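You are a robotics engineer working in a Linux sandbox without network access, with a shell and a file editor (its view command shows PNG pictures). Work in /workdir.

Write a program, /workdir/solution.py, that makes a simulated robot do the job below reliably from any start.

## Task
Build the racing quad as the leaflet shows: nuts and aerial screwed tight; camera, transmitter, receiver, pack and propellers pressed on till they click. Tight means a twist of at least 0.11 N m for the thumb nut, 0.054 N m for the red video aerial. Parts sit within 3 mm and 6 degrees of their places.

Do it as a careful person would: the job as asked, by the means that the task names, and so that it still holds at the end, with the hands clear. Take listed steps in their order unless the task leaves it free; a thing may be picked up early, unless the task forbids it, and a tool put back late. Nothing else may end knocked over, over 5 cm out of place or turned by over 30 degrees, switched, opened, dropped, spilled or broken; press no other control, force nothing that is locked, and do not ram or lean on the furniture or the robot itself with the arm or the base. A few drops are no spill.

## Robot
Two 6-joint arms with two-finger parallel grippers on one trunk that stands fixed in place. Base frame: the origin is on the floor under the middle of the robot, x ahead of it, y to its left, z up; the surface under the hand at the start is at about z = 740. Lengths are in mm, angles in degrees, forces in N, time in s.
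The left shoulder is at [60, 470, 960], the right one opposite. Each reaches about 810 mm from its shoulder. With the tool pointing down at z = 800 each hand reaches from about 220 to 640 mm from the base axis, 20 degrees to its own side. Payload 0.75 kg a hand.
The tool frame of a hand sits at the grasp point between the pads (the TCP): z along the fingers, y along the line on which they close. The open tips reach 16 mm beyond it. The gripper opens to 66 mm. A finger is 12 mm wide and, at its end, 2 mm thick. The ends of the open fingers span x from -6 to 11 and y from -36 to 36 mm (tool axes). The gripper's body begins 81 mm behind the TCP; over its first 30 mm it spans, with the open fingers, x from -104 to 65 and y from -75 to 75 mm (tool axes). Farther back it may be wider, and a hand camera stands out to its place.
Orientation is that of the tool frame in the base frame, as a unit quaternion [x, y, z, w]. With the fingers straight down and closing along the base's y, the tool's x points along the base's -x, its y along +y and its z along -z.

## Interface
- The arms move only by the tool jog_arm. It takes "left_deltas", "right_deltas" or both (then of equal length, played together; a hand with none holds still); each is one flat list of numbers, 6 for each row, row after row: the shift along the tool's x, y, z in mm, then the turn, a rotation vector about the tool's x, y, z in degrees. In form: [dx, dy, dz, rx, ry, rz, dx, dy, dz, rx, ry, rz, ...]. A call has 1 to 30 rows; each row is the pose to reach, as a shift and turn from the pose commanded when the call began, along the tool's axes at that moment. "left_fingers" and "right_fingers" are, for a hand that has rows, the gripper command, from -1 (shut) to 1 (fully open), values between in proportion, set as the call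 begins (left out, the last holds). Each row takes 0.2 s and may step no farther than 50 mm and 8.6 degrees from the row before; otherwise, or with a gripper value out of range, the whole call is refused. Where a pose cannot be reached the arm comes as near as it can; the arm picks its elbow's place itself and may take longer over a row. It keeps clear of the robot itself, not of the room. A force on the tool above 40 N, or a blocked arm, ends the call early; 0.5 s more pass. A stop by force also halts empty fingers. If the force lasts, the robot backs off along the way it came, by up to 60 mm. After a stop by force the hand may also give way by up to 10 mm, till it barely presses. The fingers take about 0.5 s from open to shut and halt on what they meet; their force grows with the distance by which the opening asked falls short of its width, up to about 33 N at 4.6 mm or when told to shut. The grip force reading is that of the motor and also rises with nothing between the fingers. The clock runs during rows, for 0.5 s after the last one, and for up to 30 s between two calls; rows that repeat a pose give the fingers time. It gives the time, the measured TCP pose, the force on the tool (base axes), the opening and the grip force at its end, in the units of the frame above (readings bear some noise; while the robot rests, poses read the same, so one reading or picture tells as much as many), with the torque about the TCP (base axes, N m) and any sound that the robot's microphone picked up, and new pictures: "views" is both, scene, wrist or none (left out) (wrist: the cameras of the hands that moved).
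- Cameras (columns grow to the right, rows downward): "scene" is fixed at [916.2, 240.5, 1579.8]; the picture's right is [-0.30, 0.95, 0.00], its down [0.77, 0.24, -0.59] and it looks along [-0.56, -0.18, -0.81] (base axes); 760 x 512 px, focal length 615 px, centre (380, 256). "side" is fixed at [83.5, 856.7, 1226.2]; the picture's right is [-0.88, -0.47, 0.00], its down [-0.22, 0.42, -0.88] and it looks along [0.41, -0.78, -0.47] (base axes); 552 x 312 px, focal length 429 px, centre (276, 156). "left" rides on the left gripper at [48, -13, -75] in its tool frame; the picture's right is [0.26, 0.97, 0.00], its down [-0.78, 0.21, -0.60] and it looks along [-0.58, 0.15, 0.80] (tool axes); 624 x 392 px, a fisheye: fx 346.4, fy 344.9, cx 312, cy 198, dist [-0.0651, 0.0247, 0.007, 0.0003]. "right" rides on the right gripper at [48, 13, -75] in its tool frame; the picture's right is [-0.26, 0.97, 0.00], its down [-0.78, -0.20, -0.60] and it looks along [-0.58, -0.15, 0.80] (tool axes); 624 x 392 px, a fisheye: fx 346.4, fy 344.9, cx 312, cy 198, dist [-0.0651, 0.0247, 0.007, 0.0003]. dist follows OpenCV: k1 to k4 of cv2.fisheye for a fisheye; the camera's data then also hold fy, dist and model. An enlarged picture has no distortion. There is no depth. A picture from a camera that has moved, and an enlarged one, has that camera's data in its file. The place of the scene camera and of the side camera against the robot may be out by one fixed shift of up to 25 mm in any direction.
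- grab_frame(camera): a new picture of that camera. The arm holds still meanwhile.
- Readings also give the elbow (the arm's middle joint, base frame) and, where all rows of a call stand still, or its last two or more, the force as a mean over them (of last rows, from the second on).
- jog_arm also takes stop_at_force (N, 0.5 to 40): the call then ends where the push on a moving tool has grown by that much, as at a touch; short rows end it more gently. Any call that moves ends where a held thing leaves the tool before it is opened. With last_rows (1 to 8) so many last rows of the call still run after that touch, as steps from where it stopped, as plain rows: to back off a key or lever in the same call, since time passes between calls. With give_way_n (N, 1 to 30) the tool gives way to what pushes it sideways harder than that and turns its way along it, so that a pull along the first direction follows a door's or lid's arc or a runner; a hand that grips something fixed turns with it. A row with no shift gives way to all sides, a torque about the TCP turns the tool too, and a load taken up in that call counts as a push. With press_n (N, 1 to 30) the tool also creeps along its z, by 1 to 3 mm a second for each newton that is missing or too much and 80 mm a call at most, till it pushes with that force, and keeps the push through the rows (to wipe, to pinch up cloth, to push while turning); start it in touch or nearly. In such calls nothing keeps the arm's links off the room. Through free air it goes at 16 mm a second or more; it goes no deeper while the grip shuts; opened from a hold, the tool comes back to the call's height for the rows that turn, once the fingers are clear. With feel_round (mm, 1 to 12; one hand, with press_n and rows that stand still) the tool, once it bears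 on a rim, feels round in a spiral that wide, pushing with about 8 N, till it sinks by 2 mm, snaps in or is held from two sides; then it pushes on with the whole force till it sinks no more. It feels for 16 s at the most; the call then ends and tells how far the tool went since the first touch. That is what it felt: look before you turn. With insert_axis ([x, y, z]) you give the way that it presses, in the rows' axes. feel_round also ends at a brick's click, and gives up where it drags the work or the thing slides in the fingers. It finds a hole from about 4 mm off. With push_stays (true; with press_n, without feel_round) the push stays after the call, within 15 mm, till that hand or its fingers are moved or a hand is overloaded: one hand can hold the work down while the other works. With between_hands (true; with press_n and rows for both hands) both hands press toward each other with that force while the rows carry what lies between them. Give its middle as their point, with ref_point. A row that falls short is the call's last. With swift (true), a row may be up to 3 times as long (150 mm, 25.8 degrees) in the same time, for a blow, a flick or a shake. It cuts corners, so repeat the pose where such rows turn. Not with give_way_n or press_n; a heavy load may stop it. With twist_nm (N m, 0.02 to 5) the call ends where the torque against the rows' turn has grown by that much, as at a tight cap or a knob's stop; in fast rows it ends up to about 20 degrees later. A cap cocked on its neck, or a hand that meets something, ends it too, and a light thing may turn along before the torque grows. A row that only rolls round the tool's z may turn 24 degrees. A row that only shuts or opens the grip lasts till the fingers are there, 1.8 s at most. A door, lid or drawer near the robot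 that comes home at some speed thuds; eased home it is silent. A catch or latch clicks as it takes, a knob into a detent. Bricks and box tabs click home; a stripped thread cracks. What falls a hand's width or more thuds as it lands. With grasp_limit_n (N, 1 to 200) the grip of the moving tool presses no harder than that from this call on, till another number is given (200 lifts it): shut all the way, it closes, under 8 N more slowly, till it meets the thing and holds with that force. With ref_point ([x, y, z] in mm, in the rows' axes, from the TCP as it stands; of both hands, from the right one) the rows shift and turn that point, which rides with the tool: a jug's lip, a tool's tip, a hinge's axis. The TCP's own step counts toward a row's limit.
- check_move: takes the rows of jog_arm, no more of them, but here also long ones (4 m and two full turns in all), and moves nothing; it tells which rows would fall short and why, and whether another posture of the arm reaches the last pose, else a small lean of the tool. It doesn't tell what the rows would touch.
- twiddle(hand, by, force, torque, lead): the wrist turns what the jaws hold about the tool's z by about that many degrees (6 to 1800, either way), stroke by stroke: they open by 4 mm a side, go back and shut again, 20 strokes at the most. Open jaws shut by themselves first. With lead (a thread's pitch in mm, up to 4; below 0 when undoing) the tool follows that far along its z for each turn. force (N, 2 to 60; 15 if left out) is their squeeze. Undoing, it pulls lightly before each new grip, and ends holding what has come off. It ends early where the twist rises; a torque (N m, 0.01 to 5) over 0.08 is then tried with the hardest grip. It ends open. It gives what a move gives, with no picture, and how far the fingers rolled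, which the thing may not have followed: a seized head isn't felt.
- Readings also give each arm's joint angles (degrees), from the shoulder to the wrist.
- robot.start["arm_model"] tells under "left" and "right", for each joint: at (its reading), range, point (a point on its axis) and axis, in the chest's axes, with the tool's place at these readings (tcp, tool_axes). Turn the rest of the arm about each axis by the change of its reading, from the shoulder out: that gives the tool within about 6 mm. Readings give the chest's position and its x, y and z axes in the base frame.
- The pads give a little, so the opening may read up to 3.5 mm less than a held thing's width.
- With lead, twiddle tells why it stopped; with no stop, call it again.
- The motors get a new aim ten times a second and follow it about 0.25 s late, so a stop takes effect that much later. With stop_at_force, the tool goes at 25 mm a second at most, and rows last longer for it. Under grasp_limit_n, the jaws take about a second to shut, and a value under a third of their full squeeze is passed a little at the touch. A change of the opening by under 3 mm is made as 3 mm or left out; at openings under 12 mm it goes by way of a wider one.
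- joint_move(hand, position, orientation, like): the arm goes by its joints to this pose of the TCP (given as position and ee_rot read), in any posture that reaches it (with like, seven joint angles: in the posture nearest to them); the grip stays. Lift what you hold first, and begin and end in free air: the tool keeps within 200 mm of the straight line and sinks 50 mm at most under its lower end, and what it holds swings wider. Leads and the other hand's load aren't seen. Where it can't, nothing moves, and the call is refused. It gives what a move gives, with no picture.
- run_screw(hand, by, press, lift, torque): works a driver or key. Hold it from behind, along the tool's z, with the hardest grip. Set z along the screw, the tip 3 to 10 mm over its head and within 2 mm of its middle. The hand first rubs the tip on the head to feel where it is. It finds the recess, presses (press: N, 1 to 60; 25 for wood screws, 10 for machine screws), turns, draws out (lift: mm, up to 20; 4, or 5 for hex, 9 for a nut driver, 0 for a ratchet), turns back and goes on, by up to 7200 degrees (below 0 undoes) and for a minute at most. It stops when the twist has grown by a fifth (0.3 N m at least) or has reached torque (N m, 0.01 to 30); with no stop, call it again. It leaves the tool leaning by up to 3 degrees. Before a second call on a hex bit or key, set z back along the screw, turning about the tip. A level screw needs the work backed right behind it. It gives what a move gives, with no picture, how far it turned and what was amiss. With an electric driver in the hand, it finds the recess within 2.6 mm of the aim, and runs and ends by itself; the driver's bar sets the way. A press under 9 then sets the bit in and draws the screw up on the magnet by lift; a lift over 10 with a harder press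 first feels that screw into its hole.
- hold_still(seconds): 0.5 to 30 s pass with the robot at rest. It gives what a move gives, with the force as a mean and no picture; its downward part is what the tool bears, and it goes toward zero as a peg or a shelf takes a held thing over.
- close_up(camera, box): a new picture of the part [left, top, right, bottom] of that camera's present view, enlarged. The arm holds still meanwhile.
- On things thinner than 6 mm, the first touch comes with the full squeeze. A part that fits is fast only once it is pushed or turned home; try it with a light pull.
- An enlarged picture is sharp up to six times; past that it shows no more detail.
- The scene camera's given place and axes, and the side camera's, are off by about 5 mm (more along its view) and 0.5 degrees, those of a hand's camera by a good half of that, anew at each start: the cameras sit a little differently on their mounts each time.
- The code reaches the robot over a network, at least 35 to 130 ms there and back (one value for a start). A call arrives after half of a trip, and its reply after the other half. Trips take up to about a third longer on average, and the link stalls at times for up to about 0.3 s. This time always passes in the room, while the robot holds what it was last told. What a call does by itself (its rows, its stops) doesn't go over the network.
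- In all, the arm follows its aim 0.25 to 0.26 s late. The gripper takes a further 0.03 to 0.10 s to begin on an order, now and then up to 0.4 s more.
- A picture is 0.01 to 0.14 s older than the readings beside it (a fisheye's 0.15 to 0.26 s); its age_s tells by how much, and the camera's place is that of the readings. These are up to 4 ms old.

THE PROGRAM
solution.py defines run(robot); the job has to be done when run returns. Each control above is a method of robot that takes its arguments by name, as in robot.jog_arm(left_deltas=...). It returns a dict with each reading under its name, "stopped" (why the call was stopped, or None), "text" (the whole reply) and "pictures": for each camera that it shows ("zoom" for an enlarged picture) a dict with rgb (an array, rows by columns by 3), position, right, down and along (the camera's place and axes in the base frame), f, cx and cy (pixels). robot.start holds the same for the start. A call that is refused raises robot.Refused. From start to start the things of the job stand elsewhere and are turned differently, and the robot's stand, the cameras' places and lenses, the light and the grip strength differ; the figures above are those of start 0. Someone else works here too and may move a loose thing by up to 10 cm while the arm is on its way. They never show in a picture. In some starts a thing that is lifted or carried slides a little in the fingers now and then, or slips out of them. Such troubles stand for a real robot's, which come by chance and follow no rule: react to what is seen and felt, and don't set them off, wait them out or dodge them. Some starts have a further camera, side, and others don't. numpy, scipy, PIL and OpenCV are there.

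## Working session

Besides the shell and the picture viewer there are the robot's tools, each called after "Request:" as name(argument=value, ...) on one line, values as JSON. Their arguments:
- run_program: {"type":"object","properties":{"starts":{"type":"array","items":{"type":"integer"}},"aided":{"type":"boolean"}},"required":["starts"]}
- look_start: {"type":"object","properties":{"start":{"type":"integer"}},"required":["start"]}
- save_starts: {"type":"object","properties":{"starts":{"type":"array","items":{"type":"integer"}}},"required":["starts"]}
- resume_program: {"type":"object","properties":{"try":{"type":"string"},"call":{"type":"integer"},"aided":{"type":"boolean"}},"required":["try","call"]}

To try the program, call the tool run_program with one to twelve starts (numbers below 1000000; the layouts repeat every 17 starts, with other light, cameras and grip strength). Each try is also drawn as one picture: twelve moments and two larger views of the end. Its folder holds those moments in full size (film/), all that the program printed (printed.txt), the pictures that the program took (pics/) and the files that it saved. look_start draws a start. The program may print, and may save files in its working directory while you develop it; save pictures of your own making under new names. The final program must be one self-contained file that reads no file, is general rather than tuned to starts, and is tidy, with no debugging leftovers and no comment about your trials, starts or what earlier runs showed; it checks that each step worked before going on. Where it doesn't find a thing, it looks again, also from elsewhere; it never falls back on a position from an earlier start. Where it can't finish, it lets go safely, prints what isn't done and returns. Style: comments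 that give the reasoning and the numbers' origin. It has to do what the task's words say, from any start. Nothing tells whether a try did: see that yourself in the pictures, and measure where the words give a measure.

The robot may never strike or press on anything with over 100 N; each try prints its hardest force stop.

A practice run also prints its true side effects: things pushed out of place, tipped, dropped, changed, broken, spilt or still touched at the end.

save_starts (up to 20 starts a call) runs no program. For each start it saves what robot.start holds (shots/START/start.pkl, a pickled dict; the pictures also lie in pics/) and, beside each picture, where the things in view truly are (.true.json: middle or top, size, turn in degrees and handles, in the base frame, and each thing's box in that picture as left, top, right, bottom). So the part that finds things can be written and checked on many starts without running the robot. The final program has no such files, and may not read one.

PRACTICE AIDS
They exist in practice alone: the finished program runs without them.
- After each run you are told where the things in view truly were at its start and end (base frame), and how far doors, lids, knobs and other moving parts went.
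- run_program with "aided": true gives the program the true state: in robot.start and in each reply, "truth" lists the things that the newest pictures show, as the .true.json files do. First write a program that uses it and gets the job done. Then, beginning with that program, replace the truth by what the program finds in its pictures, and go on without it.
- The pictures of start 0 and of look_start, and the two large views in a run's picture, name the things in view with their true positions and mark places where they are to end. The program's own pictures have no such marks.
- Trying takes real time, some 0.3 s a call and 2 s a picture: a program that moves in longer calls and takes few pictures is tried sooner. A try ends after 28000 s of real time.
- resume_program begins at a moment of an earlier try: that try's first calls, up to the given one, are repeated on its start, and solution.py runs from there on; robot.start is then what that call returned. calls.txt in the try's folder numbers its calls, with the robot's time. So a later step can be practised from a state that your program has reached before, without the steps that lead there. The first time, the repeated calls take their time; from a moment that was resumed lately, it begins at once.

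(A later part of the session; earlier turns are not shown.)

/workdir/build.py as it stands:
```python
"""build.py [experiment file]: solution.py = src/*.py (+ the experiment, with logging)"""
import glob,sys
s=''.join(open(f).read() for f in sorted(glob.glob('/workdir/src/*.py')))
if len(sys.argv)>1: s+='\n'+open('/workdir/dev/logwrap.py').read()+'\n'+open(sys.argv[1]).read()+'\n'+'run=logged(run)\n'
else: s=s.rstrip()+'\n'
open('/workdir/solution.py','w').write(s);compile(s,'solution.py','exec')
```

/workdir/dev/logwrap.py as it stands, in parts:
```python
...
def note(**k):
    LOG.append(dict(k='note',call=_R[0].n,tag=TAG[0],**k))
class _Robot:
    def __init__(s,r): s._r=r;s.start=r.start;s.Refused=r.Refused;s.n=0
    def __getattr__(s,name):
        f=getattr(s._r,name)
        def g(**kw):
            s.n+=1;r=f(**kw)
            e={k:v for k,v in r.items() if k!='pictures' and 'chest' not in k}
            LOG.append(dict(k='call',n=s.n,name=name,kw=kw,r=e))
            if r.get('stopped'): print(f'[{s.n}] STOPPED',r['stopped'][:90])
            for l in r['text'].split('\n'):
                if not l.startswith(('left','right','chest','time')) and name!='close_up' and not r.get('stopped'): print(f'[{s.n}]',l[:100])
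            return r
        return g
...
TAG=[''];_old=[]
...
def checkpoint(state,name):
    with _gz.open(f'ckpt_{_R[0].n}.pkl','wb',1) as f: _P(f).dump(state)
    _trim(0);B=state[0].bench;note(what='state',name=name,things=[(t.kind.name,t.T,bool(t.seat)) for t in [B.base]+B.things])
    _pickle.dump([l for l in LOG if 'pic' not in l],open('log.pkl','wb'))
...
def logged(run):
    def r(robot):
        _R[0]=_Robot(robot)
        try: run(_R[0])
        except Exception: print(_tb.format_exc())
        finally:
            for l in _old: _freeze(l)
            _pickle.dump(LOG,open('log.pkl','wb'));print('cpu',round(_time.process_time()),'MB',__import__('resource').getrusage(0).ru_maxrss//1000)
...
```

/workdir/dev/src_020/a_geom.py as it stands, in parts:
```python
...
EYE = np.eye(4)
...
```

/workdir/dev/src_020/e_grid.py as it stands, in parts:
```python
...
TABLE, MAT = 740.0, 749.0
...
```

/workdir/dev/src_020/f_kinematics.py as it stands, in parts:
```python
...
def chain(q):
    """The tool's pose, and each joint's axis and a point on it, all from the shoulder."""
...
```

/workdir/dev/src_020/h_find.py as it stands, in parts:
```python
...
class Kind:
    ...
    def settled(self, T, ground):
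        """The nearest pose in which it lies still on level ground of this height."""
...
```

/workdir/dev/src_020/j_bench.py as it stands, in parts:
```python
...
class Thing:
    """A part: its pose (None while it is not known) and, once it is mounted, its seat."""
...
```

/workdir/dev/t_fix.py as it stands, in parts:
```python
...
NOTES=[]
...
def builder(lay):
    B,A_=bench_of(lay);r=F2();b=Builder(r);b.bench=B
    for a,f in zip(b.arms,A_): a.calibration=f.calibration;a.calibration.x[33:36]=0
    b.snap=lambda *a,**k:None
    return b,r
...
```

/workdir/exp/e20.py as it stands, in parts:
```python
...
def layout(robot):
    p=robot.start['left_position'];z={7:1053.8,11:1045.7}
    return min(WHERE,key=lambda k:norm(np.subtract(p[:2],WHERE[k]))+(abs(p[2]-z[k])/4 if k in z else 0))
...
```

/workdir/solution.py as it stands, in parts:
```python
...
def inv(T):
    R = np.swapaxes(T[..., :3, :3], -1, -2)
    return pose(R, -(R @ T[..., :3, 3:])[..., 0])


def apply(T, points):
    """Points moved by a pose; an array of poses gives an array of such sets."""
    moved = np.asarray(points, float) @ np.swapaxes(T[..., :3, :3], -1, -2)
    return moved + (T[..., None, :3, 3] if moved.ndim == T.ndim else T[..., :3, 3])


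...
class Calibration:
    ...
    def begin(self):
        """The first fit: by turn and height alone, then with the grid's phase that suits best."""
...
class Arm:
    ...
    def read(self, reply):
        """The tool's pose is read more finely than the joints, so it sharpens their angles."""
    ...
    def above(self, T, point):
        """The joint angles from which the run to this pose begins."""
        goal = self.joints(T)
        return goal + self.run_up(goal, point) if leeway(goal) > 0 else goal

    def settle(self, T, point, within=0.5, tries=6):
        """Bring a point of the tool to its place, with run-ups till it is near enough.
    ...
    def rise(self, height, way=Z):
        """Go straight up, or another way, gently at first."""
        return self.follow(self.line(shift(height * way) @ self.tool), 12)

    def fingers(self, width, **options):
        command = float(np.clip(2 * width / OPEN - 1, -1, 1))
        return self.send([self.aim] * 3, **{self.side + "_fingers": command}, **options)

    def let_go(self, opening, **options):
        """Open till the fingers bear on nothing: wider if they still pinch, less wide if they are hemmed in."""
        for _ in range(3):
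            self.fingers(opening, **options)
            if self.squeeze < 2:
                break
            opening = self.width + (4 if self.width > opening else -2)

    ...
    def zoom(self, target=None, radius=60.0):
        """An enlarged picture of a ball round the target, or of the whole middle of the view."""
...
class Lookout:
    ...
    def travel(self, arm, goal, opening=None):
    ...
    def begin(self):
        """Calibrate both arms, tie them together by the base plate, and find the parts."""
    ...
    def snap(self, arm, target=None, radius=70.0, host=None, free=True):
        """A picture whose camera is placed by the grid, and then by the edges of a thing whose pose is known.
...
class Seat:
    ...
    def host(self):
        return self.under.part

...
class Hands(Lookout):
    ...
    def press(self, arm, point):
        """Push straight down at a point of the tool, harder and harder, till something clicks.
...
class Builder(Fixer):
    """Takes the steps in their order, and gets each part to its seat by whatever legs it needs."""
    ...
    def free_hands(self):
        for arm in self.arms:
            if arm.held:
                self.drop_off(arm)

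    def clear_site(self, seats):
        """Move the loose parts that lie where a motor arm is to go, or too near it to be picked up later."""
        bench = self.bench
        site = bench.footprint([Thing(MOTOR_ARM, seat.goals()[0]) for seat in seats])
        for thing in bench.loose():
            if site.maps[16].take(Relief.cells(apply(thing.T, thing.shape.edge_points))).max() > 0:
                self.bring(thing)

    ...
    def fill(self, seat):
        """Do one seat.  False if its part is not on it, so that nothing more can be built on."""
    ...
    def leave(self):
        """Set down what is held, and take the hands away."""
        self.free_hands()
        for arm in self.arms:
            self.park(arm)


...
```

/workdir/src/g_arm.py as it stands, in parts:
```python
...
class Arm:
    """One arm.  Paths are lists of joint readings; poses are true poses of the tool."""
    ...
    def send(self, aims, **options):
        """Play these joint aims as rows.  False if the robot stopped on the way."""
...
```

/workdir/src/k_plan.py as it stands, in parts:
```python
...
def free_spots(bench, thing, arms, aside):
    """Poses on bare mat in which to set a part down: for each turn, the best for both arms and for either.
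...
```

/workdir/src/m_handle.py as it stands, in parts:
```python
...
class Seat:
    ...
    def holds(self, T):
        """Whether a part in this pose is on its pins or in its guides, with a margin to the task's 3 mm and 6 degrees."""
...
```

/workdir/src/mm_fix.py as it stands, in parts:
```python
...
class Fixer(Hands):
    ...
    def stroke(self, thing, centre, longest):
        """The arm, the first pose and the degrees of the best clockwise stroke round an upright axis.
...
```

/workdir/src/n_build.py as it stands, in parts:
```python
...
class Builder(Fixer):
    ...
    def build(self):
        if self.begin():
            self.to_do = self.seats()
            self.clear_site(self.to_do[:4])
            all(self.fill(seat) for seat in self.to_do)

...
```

```bash
cd /workdir && cat > exp/e21.py <<'E'
TODO={13:[6,15,'test',8,14],12:[6,8,15,'test',13],9:[6,8,14,15,'test'],16:[6,15,'test',8,14],15:[8,12,11,9],5:[8,11,9,10],7:[8,9,12,10],2:[8,14,11,9],3:list(range(9)),6:[4,5,6,7,8,13,14,9],1:[0,1,2,3,16,17,4,5]}
CAP[0]=790
def latch_test(b,seat):
    thing=seat.part
    if not thing: return
    centre=apply(seat.host.T,seat.at[:3,3])+63*Z
    arm,tool,_=b.stroke(thing,centre,45);pad=apply(inv(tool),centre)
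    def look(w): note(what='lt',step=w,snaps=arm.snaps,pops=arm.pops);arm.zoom(centre-50*Z,110)
    b.travel(arm,arm.above(tool,pad),30);b.snap(arm,centre-40*Z,90,seat.host);arm.settle(tool,pad,.7,3);look('open')
    arm.fingers(0);look('shut')
    arm.rise(5);look('up5');arm.rise(-5);look('down')
    b.press(arm,pad);look('pressed')
    arm.rise(5);look('up5');arm.rise(-5);look('down')
    b.press(arm,pad);look('pressed')
    arm.rise(5,Y);look('side');arm.rise(-5,Y);look('back')
    b.press(arm,pad);look('pressed')
    arm.let_go(30);arm.rise(35);look('end')
def run(robot):
    lay=layout(robot);print('layout',lay)
    b=Builder(robot);TAG[0]='begin'
    if not b.begin(): return print('no begin')
    seats=b.seats();checkpoint((b,seats),'begin');TAG[0]='clear'
    if 0 in TODO[lay]: b.clear_site(seats[:4])
    for i in TODO[lay]:
        if i=='test':
            TAG[0]='test';latch_test(b,seats[15]);continue
        s=seats[i]
        if s.host is None: continue
        TAG[0]=s.name
        try: ok=b.fill(s)
        except Exception:
            print(_tb.format_exc());ok=False;b.free_hands()
        print(s.name[:9],'OK' if ok else 'FAILED',s.done,robot.n);checkpoint((b,seats),s.name)
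    b.leave()
E
python3 - <<'E'
s=open('/workdir/dev/logwrap.py').read()
s=s.replace("class _Robot:","CAP=[1e9]\nclass _Cap(BaseException): pass\nclass _Robot:")
s=s.replace("            s.n+=1;r=f(**kw)\n","            if s.n>=CAP[0]: raise _Cap()\n            s.n+=1;r=f(**kw)\n")
s=s.replace("        except Exception: print(_tb.format_exc())\n","        except _Cap: print('cap')\n        except Exception: print(_tb.format_exc())\n")
s=s.replace("print(f'[{s.n}]',l[:100])","print(f'[{s.n}]',l.replace('heard: ','')[:100],end=' ')")
open('/workdir/dev/logwrap.py','w').write(s)
E
python3 build.py exp/e21.py && python3 -m pyflakes solution.py 2>/dev/null | head
cat src/mm_fix.py | sed -n 44,100p | head -5
```

```text
            worth = (gain * (1 + on_axis[..., 0, 0]) - 1.5 * np.abs(leans)[:, None]).ravel() \
                - 2 * np.where(free, cost, np.inf)
            best = worth.argmax()
            choices.append((worth[best] - 15 * (arm in self.parked), arm, tools[best],
                            min(degrees.ravel()[best], gain.ravel()[best])))
```

```bash
cd /workdir && cat > dev/t_dry.py <<'E'
"""whole build on an ideal robot with stubbed vision"""
exec(open('/workdir/dev/t_fix.py').read().split("if __name__=='__main__':\n  for lay")[0])
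import types,traceback
Arm.SAG=Arm.LOADED=Arm.FRICTION=np.zeros(6)
def dry(lay):
    b,r=builder(lay);NOTES.clear();st=dict(snap=0)
    class H: quality=.9;edges=.9
    def snap(arm,target=None,radius=70,host=None,free=True):
        r.n+=1;h=H();h.T=host.T if host else EYE;return types.SimpleNamespace(host=h,camera=arm.tool@arm.mount)
    b.snap=snap;b.weigh=lambda *a:True
    b.inspect=lambda th,arm=None:(b.look(th.centre,60,2,165),True)[1]
    b.sight=lambda s:True;b.check=lambda th,s:(b.look(th.centre,60,2,165),s.holds(th.T))[1]
    press=b.press
    def pr(arm,p): press(arm,p);arm.snaps+=1;arm.send([arm.aim])
    b.press=pr;jog=r.jog_arm
    def j(**k):
        for a in b.arms:
            if a.side+'_deltas' in k:
                r.w=a.held_width-1 if k.get(a.side+'_fingers',0)==-1 or (a.side+'_fingers' not in k and a.width<a.held_width) else 0
        o=jog(**k)
        s=next((s for s in b.to_do if s.left is not None and not s.done),None)
        for a in b.arms: o[a.side+'_torque']=-chain(a.q)[0][:3,2]*(.3 if s and s.left<-30 else 0)
        return o
    r.jog_arm=j;b.begin=lambda:True;t=time.time()
    miss=[t_ for t_ in b.bench.things if t_.T is None]
    def search(th): th.T=th.kind.settled(th.last if th.last[2,3]>0 else free_spots(b.bench,Thing(th.kind,EYE),b.arms,True)[0],MAT);return True
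    b.search=search
    b.build();b.leave()
    legs=[n for n in NOTES if n['what']=='leg']
    print(lay,'undone',[s.name for s in b.to_do if not s.done],'calls',r.n,'t',round(r.t),'legs',len(legs),'cpu',round(time.time()-t),'hard',[(n['kind'][:5],int(n['cost'])) for n in legs if n['cost']>11],[n.get('trace',n.get('kind')) for n in NOTES if n['what'] in('error','noplan')][:3],flush=True)
for lay in map(int,sys.argv[1:]): dry(lay)
E
(python3 dev/t_dry.py 0 1 2 3 4 5 6 7 8 > /tmp/d1.txt 2>&1 &) ; python3 dev/t_dry.py 9 10 11 12 13 14 15 16 > /tmp/d2.txt 2>&1; sleep 20; cut -c1-330 /tmp/d1.txt /tmp/d2.txt | head -40
```

```text
0 undone ['receiver', 'pack', 'aerial', 'purple propeller', 'green propeller', 'green propeller', 'purple propeller'] calls 877 t 2004 legs 25 cpu 48 hard [('trans', 14), ('thumb', 11)] ['thumb nut', 'receiver', 'receiver']
1 undone [] calls 1185 t 2610 legs 33 cpu 63 hard [('motor', 14), ('motor', 12), ('trans', 16), ('camer', 13), ('purpl', 15), ('purpl', 11)] ['top plate', 'top plate', 'top plate']
2 undone [] calls 1048 t 2336 legs 27 cpu 54 hard [('trans', 20)] []
3 undone [] calls 1174 t 2589 legs 32 cpu 64 hard [('motor', 17), ('trans', 16)] []
4 undone [] calls 1062 t 2365 legs 28 cpu 57 hard [('trans', 15), ('camer', 13)] []
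5 undone ['thumb nut', 'receiver', 'pack', 'aerial', 'purple propeller', 'green propeller', 'green propeller', 'purple propeller'] calls 684 t 1500 legs 19 cpu 47 hard [('trans', 11), ('camer', 13)] ['thumb nut', 'thumb nut', 'thumb nut']
6 undone [] calls 1037 t 2384 legs 30 cpu 61 hard [('camer', 13)] []
7 undone [] calls 1015 t 2291 legs 27 cpu 61 hard [('trans', 12)] []
9 undone [] calls 1216 t 2644 legs 33 cpu 68 hard [('motor', 18), ('trans', 20), ('camer', 11), ('top p', 12)] []
10 undone [] calls 1070 t 2364 legs 31 cpu 40 hard [('trans', 15), ('camer', 11)] []
11 undone [] calls 1097 t 2401 legs 30 cpu 66 hard [('trans', 15), ('camer', 13), ('thumb', 12)] []
12 undone [] calls 1081 t 2365 legs 27 cpu 51 hard [('trans', 15)] []
13 undone [] calls 1118 t 2466 legs 29 cpu 63 hard [('trans', 20), ('trans', 15)] []
14 undone [] calls 1021 t 2321 legs 29 cpu 63 hard [('trans', 15)] []
15 undone [] calls 1156 t 2527 legs 29 cpu 54 hard [('fligh', 11), ('trans', 17)] []
16 undone [] calls 1157 t 2454 legs 28 cpu 58 hard [('trans', 13), ('pack', 21)] []
```

```bash
cd /workdir && wc -l src/*.py && ls exp dev && cat /tmp/d1.txt | tail -40
```

```text
[ctx7] exp/e20.py = partial batches by layout (starts 0..16 only); dev/t_fix.py offline stroke/push test; dev/memlog.sh -> /tmp/mem.log
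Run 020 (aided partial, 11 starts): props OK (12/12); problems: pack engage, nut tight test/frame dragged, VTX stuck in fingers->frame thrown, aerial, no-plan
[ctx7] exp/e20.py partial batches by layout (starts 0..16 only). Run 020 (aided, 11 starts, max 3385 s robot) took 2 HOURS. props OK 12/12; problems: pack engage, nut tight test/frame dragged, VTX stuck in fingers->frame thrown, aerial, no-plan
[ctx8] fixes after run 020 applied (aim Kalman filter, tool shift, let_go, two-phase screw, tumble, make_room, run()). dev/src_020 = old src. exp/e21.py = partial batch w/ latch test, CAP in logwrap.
   126 src/a_geom.py
   195 src/b_shape.py
   139 src/c_models.py
   280 src/d_vision.py
   115 src/e_grid.py
   146 src/f_kinematics.py
   287 src/g_arm.py
   326 src/h_find.py
    72 src/i_kit.py
   186 src/j_bench.py
   155 src/k_plan.py
   299 src/l_look.py
   273 src/m_handle.py
   188 src/mm_fix.py
   210 src/n_build.py
  2997 total
dev:
base0.py
base1.py
both.sh
c_models_guess.py
cal0.pkl
cal0.py
cal1.py
ck.py
dims.py
ed.py
fake.py
found
grid0.py
hand0.py
hand1.py
id.py
idlib.py
kin0.py
lib.py
logwrap.py
memlog.sh
ortho.py
prep.py
ruler.py
show.py
slips.py
src_020
surveys.pkl
t_E.py
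t_E2.py
t_E3.py
t_E4.py
t_bare.py
t_cal.py
t_cal2.py
t_dry.py
t_eng.py
t_find.py
t_fix.py
t_lag.py
t_miss.py
t_off.py
t_plan.py
t_small.py
t_turn.py
tr.py
views0.pkl
views0.py
views3.pkl
views3.py

exp:
e13.py
e13b.py
e16.py
e17.py
e20.py
e21.py
0 undone ['receiver', 'pack', 'aerial', 'purple propeller', 'green propeller', 'green propeller', 'purple propeller'] calls 877 t 2004 legs 25 cpu 48 hard [('trans', 14), ('thumb', 11)] ['thumb nut', 'receiver', 'receiver']
1 undone [] calls 1185 t 2610 legs 33 cpu 63 hard [('motor', 14), ('motor', 12), ('trans', 16), ('camer', 13), ('purpl', 15), ('purpl', 11)] ['top plate', 'top plate', 'top plate']
2 undone [] calls 1048 t 2336 legs 27 cpu 54 hard [('trans', 20)] []
3 undone [] calls 1174 t 2589 legs 32 cpu 64 hard [('motor', 17), ('trans', 16)] []
4 undone [] calls 1062 t 2365 legs 28 cpu 57 hard [('trans', 15), ('camer', 13)] []
5 undone ['thumb nut', 'receiver', 'pack', 'aerial', 'purple propeller', 'green propeller', 'green propeller', 'purple propeller'] calls 684 t 1500 legs 19 cpu 47 hard [('trans', 11), ('camer', 13)] ['thumb nut', 'thumb nut', 'thumb nut']
6 undone [] calls 1037 t 2384 legs 30 cpu 61 hard [('camer', 13)] []
7 undone [] calls 1015 t 2291 legs 27 cpu 61 hard [('trans', 12)] []
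```

```bash
cd /workdir && cat src/n_build.py src/mm_fix.py
```

```text
# ============================================================================
# The leaflet's steps.
# ============================================================================
def corners(x, y):
    return [(0, 0, 0)] + [(sx * x, sy * y, 0) for sx, sy in SIGNS]


class Builder(Fixer):
    """Takes the steps in their order, and gets each part to its seat by whatever legs it needs."""

    def __init__(self, robot):
        super().__init__(robot)
        self.to_do = []
        # A refused call, or a sum that fails for want of edges or of reach, need not end the build.
        self.mishaps = (robot.Refused, ValueError, IndexError, cv2.error)

    def seats(self):
        """The seats in the leaflet's order; a host is mounted before the parts that go on it."""
        base = Seat(BASE, None, EYE, "lay", 0)
        base.part = self.bench.base
        arms = [Seat(MOTOR_ARM, base, pose(rot(Z, heading((sx, sy))), (sx * STACK, sy * STACK, 0)), "lay", 27,
                     keys=[(0, 0, 0), (18.5, 0, 0)]) for sx, sy in SIGNS]
        top = Seat(TOP, base, shift(0, 0, POST_TOP), "lay", 12, keys=corners(POST_X, POST_Y))
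        video = Seat(TRANSMITTER, base, shift(TAIL_SEAT, 0, 0), "click", 7, 1, corners(11, 12))
        return [
            *arms,
            Seat(CONTROLLER, base, shift(0, 0, 5), "lay", 22, keys=corners(STACK, STACK)),
            Seat(FLIGHT, base, shift(0, 0, 14), "lay", 13, keys=corners(STACK, STACK)),
            video,
            Seat(CAMERA, base, shift(NOSE_SEAT, 0, 0), "click", 6, 1, corners(9.5, 9.5)),
            top,
            *(Seat(NUT, top, shift(sx * POST_X, sy * POST_Y, 3), "screw", 9, 4.5) for sx, sy in SIGNS),
            Seat(RECEIVER, top, shift(-50, 0, 3), "click", 5, 1.5, corners(4, 4)),
            Seat(PACK, top, shift(4, 0, 3), "click", 9, 6.8, corners(24, 17), 1.0),
            Seat(AERIAL, video, shift(SOCKET, 0, 20), "screw", 7, 2.8),
            *(Seat(PURPLE if sx == sy else GREEN, arm, shift(MOTOR, 0, 22.1), "click", 8.1, 2)
              for (sx, sy), arm in zip(SIGNS, arms))]

    def drop_off(self, arm):
        """Get rid of a part that cannot go where it was meant to, or note that it has slipped out."""
        thing = arm.held
        if arm.holding:
            arm.rise(20)
            thing.T = arm.tool @ arm.in_hand
            spots = free_spots(self.bench, thing, self.arms, False)
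            tools = spots @ inv(arm.in_hand)
            costs = awkwardness(arm, tools) + np.linalg.norm(tools[:, :3, 3] - arm.tool[:3, 3], axis=1) / 200 \
                + self.bench.relief(thing).crowding(shift(0, 0, 3) @ tools, np.full(len(tools), arm.held_width), 1)
            if np.isfinite(costs).any() and self.set_down(arm, tools[costs.argmin()]):
                return
        thing.T = arm.tool @ arm.in_hand
        self.bench.lose(thing)
        arm.held = None
        arm.fingers(OPEN)
        arm.rise(30)

    def locate(self, thing):
        """Make sure where a loose part is, searching for it if need be."""
        for _ in range(3):
            if thing.T is None and not self.search(thing):
                return False
            if self.inspect(thing):
                return True
        return False

    def make_room(self, thing, seat, depth):
        """With no way for a part, move the neighbour without which there would be one."""
        places = [thing.centre] + ([apply(seat.host.T, seat.at[:3, 3])] if seat else [])
        others = sorted((other for other in self.bench.loose() if other is not thing),
                        key=lambda other: min(norm(other.centre - place) for place in places) - other.shape.radius)
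        blockers = [other for other in others[:4] if plan(self.bench, self.arms, thing, seat, [other])]
        return depth < 2 and any(self.bring(other, depth=depth + 1) for other in blockers or others[:1 - depth])

    def carry(self, thing, seat, leg):
        """One leg of a part's way.  True if it has arrived, False if it is part of the way, None after a mishap."""
        note(what='leg', kind=thing.kind.name, seat=bool(seat), side=leg.arm.side, cost=leg.cost, direct=leg.direct)
        if not self.pick(thing, leg):
            return None
        arm, grip = leg.arm, thing.kind.grips.tools[leg.grip]
        if seat and leg.direct:
            seat.left = None
        if self.mount(arm, seat, leg.goal) if seat and leg.direct else self.set_down(arm, leg.goal @ grip):
            return leg.direct
        if arm.holding:
            thing.failed.append(grip)
        self.drop_off(arm)
        return None

    def confirm(self, thing, seat, clicked):
        """Make sure that a part is on its seat, screwing it down if it is of that kind."""
        if seat.way == "screw":
            seat.left = THREADS[thing.kind].degrees if seat.left is None else seat.left
            return self.fasten(thing, seat)
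        seat.done = clicked or self.check(thing, seat)
        return seat.done

    def bring(self, thing, seat=None, anew=False, depth=0):
        """Take a part to a seat, or with no seat to a place aside; if 'anew', even one that is on its seat."""
        troubles, unseen, stuck = 0, 0, 0
        for k in range(24):
            if troubles > 9 or unseen > 2 or stuck > 2:
                break
            try:
                if seat:
                    self.uncover(thing, unseen)
                    if troubles or seat.host.kind is not BASE and not k:
                        self.sight(seat)
                if not self.locate(thing):
                    unseen += 1
                    continue
                # A part that slipped out over its seat may have fallen into place.
                clicks, arrived = self.clicks, seat and not anew and seat.holds(thing.T)
                if not arrived:
                    leg = plan(self.bench, self.arms, thing, seat) or tumble(self.bench, self.arms, thing)
                    if not leg:
                        note(what='noplan', kind=thing.kind.name)
                        stuck += 1 if self.make_room(thing, seat, depth) else 2
                        continue
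                    arrived, anew = self.carry(thing, seat, leg), False
                if arrived and (not seat or self.confirm(thing, seat, seat.way == "click" and self.clicks > clicks)):
                    if seat:
                        thing.seat, seat.part = seat, thing
                    return True
                anew = bool(arrived) and seat.way == "screw" and seat.left is None
                troubles += arrived is not False
            except self.mishaps as error:
                print("A move with the", thing.kind.name, "failed:", repr(error))
                note(what='error', trace=__import__('traceback').format_exc())
                troubles += 3
                self.free_hands()
        return False

    def free_hands(self):
        for arm in self.arms:
            if arm.held:
                self.drop_off(arm)

    def clear_site(self, seats):
        """Move the loose parts that lie where a motor arm is to go, or too near it to be picked up later."""
        bench = self.bench
        site = bench.footprint([Thing(MOTOR_ARM, seat.goals()[0]) for seat in seats])
        for thing in bench.loose():
            if site.maps[16].take(Relief.cells(apply(thing.T, thing.shape.edge_points))).max() > 0:
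                self.bring(thing)

    def uncover(self, thing, sought):
        """Move what lies on a part.  One that is nowhere to be seen may be under the top plate."""
        bench = self.bench
        for other in sorted(bench.loose(), key=lambda other: -other.shape.radius):
            if other is thing or other.kind not in (TOP, PACK, MOTOR_ARM, CONTROLLER, FLIGHT):
                continue
            if thing.T is None:
                covers = other.kind is TOP and (sought or thing.fresh and other.T[2, 2] < 0.9995)
            else:
                over = Relief(bench.heights([other])).maps[2]
                points = apply(thing.T, thing.shape.face_points)
                covers = (over.take(Relief.cells(points)) > points[:, 2].max()).mean() > 0.12
            if covers:
                place = other.T
                if self.bring(other) and thing.T is None:
                    thing.last = place
                return

    def choose(self, seat):
        """Of the loose parts of the seat's kind, the one that is easiest to bring."""
        parts = [thing for thing in self.bench.things if thing.kind is seat.kind and not thing.seat]
        seen = [thing for thing in parts if thing.T is not None]
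        if len(seen) < 2:
            return (seen or parts)[0]
        legs = [plan(self.bench, self.arms, thing, seat) for thing in seen]
        return seen[int(np.argmin([leg.cost if leg else np.inf for leg in legs]))]

    def fill(self, seat):
        """Do one seat.  False if its part is not on it, so that nothing more can be built on."""
        thing, pops = self.choose(seat), self.pops
        self.due = self.clicks + (seat.way == "click")
        for attempt in range(3):
            thing.seat = None
            if not self.bring(thing, seat, attempt > 0):
                return False
            if self.latch(seat, self.pops > pops):
                return True
            # A part that stays high under the fingertips' push is taken off and put on anew.
            if seat.way != "click" or self.check(thing, seat) and seat.misses(thing.T, seat.nearest(thing.T))[0, 2] < 0.8:
                break
        seat.done = False
        return True

    def build(self):
        if self.begin():
            self.to_do = self.seats()
            self.clear_site(self.to_do[:4])
            all(self.fill(seat) for seat in self.to_do)

    def leave(self):
        """Set down what is held, and take the hands away."""
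        self.free_hands()
        for arm in self.arms:
            self.park(arm)


def run(robot):
    builder = Builder(robot)
    for step in (builder.build, builder.leave):
        try:
            step()
        except builder.mishaps as error:
            print("Broken off:", repr(error))
    undone = [seat.name for seat in builder.to_do if not seat.done] if builder.to_do else ["everything"]
    print("Not done: " + ", ".join(undone) if undone else "The quad is built.")
# ============================================================================
# Screwing, and pushing home with the fingertips.
# ============================================================================
# Where the pads take hold (height and width), the degrees from the thread's start to its seat, the degrees from
# flat to flat, the twist that counts as a load, and the squeeze while it runs and at the end.
# The nut is tightened till the hardest grip rides over its corners, and the aerial till 15 N slip on its head,
# which takes twice the twist asked for.
Thread = collections.namedtuple("Thread", "height width degrees facet load running tightening")
THREADS = {NUT: Thread(8.6, 13.8, 2150, 45, 0.2, 15, 200), AERIAL: Thread(63, 18, 1440, 5, 0.07, 13, 15)}
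LEAD = 0.7 / 360                        # mm a degree, on both threads
TIPS = np.array([(x, y, 16.0) for x in FINGER_CUTS[0][1:3] for y in (-1, 1)])
# A point on each part's top to push on; pushing on the aerial seats the transmitter under it.
CROWNS = {CAMERA: (-4, 0, 24), TRANSMITTER: (-6.5, 0, 16.5), AERIAL: (0, 0, 74.1), RECEIVER: (0, 0, 13),
          PACK: (0, 0, 26), PURPLE: (0, 0, 8.9), GREEN: (0, 0, 8.9)}


class Fixer(Hands):
    """Makes parts fast that stand on their seats."""

    due = 0                             # how many clips should hold by now

    def stroke(self, thing, centre, longest):
        """The arm, the first pose and the degrees of the best clockwise stroke round an upright axis.

        The far threads are out of reach with the fingers straight down.  There the hand leans,
        and the whole arm carries it round the axis.
        """
        thread, leans, turns = THREADS[thing.kind], np.arange(-45, 46, 5), np.arange(0, -360, -5)
        R = spin(2, turns) @ spin(1, leans)[:, None] @ DOWN
        # For long strokes an upright hand has the part on its last joint's very axis, so that no other joint moves.
        # That is near the pads' edge, and a tight part would roll out there.
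        on_axis = ((leans == 0) & (longest > 180))[:, None, None, None]
        relief, choices = self.bench.relief(thing), []
        for arm in self.arms:
            tools = np.where(on_axis, pose(R, centre - R @ (PAD * Z)) @ arm.calibration.flange,
                             pose(R, centre - R @ PAD)).reshape(-1, 4, 4)
            cost = awkwardness(arm, tools)
            free = cost < 9
            free[free] = np.isfinite(relief.crowding(tools[free], np.full(free.sum(), thread.width), 2))
            grid = free.reshape(R.shape[:2])
            degrees = 5 * np.cumprod([np.roll(grid, -k, 1) for k in range(longest // 5 + 1)], 0).sum(0) - 5
            # Shutting pads turn a nut on to its next flat, so a stroke may end a little short of one.
            gain = (degrees + 0.25 * thread.facet) // thread.facet * thread.facet
            worth = (gain * (1 + on_axis[..., 0, 0]) - 1.5 * np.abs(leans)[:, None]).ravel() \
                - 2 * np.where(free, cost, np.inf)
            best = worth.argmax()
            choices.append((worth[best] - 15 * (arm in self.parked), arm, tools[best],
                            min(degrees.ravel()[best], gain.ravel()[best])))
        return max(choices, key=lambda choice: choice[0])[1:]

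    def screw(self, thing, seat, careful):
        """Turn a part on its thread, stroke by stroke, counting the degrees that are left.

        It runs freely till 90 degrees or so are left.  Then it goes on carefully, in steps of 15 degrees, and
        lets go as soon as the pads slip, for they would drag the quad.  True once three grips have slipped at once.
        """
        thread = THREADS[thing.kind]
        centre = apply(seat.host.T, seat.at[:3, 3]) + thread.height * Z
        arm, tool, stroke = self.stroke(thing, centre, 90 if careful else 315)
        pad, opening = apply(inv(tool), centre), thread.width + 9
        note(what='stroke', side=arm.side, lean=angle(tool[:3, 2], -Z), degrees=stroke)

        def poses(first, last):
            """The tool every 6 degrees at most, sinking with the thread."""
            turns = np.linspace(first, last, int(abs(last - first) / 6.01) + 2)
            heights = LEAD * np.maximum(seat.left - np.maximum(turns - first, 0), 0)
            R = spin(2, -turns)
            return pose(R, centre + heights[:, None] * Z - R @ centre) @ tool

        if stroke < 30 or not self.travel(arm, arm.above(poses(0, 0)[0], pad), opening):
            return False
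        self.snap(arm, centre, 60, seat.host)
        turned, slips, mend, arm.held_width = 0, 0, np.zeros(6), thread.width
        while slips < 3 and seat.left > (-400 if careful else 105):
            start = poses(turned, turned)[0]
            miss = apply(arm.tool, pad) - apply(start, pad)
            if (norm(miss[:2]) > 2.2 or abs(miss[2]) > 2.2) and not arm.settle(start, pad, 0.7, 3):
                break
            arm.fingers(0, grasp_limit_n=thread.tightening if careful else thread.running)
            first, narrowest, slipped = turned, arm.width, False
            while turned < stroke and arm.holding and not slipped and not arm.reply["stopped"]:
                step = min(15 if careful else (seat.left - 60) // thread.facet * thread.facet, stroke - turned)
                arm.swing(arm.joints(poses(turned, turned + step), tool), pad, 0 if careful else 4)
                turned, narrowest = turned + step, min(narrowest, arm.width)
                seat.left -= step if careful else round(step / thread.facet) * thread.facet
                # Riding over a nut's corner forces the fingers apart, by up to 1 mm.
                slipped = arm.width > narrowest + 0.35 or arm.twist > -tool[2, 2] * thread.load
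                note(what='turn', left=seat.left, step=step, twist=arm.twist / -tool[2, 2], width=arm.width, force=arm.force, miss=miss,
                     off=apply(arm.tool, pad) - centre - LEAD * max(seat.left, 0) * Z, slipped=slipped, slips=slips)
                if not careful:
                    break
            slips = (slips * (turned - first <= 45) + 1) * (careful and slipped and seat.left < 0)
            gripped = arm.holding and not arm.reply["stopped"]
            arm.let_go(opening)
            if not gripped:
                break
            if slips < 3 and seat.left > (-400 if careful else 105):
                # After a slip the next grip begins where the flats lie against the pads.
                again = (turned - 15) % thread.facet if careful and slipped and stroke > 70 else 0
                back = arm.joints(poses(turned, again), tool)
                arm.swing(back, pad, 0, mend)
                mend += 0.5 * np.clip(back[-1] - arm.q, -0.6, 0.6) * (np.abs(back[-1] - back[0]) > 0.5)
                turned = again
        arm.let_go(opening, grasp_limit_n=200)
        arm.rise(35)
        thing.T = shift(0, 0, LEAD * max(seat.left, 0)) @ seat.nearest(thing.T)
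        return slips >= 3 if careful else seat.left <= 105

    def fasten(self, thing, seat):
        """Screw a part down tight.  False if it is not on its thread."""
        for _ in range(4):
            seat.done = (seat.left <= 105 or self.screw(thing, seat, False)) and self.screw(thing, seat, True)
            if seat.done:
                break
            self.sight(seat)
            if not self.check(thing, seat):
                return False
            if seat.left <= -400:
                # The count has run out.  A part that has not sunk has missed its thread; else the count was off.
                height = seat.misses(thing.T, seat.nearest(thing.T))[0, 2]
                if height > seat.rests - 0.5:
                    seat.left = None
                    return False
                seat.left = max(height - 1.3, 0) / LEAD
        return True

    def push(self, thing, attempt):
        """Press on a part's top with the shut fingers; each attempt holds the hand a little otherwise.

        True if the push was made.
        """
        point = apply(thing.T, CROWNS[thing.kind])
        if thing.kind is AERIAL:
            point += 1.5 * unit((thing.seat.host.centre - point) * (1, 1, 0))
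        turn, lean, roll = (a.ravel() for a in np.meshgrid(
            np.arange(0, 360, 20), (0, 12, 22, 32, 42), np.arange(0, 360, 30)))
        R = spin(2, turn) @ spin(1, lean) @ spin(2, roll) @ DOWN
        shares = np.exp(-(R[:, 2] @ TIPS.T) / 0.5)
        touch = shares @ TIPS / shares.sum(1, keepdims=True)
        tools = pose(R, point - (R @ touch[..., None])[..., 0])
        costs = np.array([awkwardness(arm, tools) + 0.5 * (arm in self.parked) for arm in self.arms])
        near = np.nonzero(costs.min(0) < costs.min() + 5)[0]
        costs = costs[:, near] + self.bench.relief().crowding(shift(0, 0, 2.5) @ tools[near], np.zeros(len(near)), 0) \
            + 0.3 * attempt * np.random.default_rng(attempt).random(len(near))
        if not np.isfinite(costs).any():
            return False
        a, k = np.unravel_index(costs.argmin(), costs.shape)
        arm, hover, touch = self.arms[a], shift(0, 0, 4) @ tools[near[k]], touch[near[k]]
        if not self.travel(arm, arm.above(hover, touch), 22):
            return False
        self.snap(arm, point, 70, thing)
        arm.fingers(0)
        there = arm.settle(hover, touch, 0.8, 4)
        if there:
            arm.creep((point - apply(arm.tool, touch) - Z) * Z)
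            self.press(arm, touch)
            there = abs(apply(arm.tool, touch) - point)[2] < 6
        arm.rise(30)
        return there

    @property
    def clicks(self):
        return sum(arm.clicks for arm in self.arms)

    @property
    def pops(self):
        return sum(arm.pops for arm in self.arms)

    def latch(self, seat, popped):
        """Push parts home till as many clips hold as are due: this seat's part, then after a pop those around it.

        The aerial is a long lever on the transmitter, whose clip mostly lets go while the aerial is screwed on.
        """
        clipped = [thing for thing in self.bench.things if thing.seat and thing.kind in CROWNS]
        clipped = [thing for thing in clipped if thing.seat is not seat
                   and not any(other.seat.host is thing for other in clipped)]
        clipped.sort(key=lambda thing: norm(thing.centre - seat.part.centre))
        own = [seat.part] * (3 if seat.way == "click" or seat.kind is AERIAL else 0)
        for attempt, thing in enumerate(own + clipped * popped):
            if self.clicks >= self.due:
                break
            pushed = self.push(thing, attempt)
            note(what='push', clicks=self.clicks, due=self.due)
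            if pushed and thing.kind is AERIAL:
                self.due = self.clicks
        return self.clicks >= self.due
```

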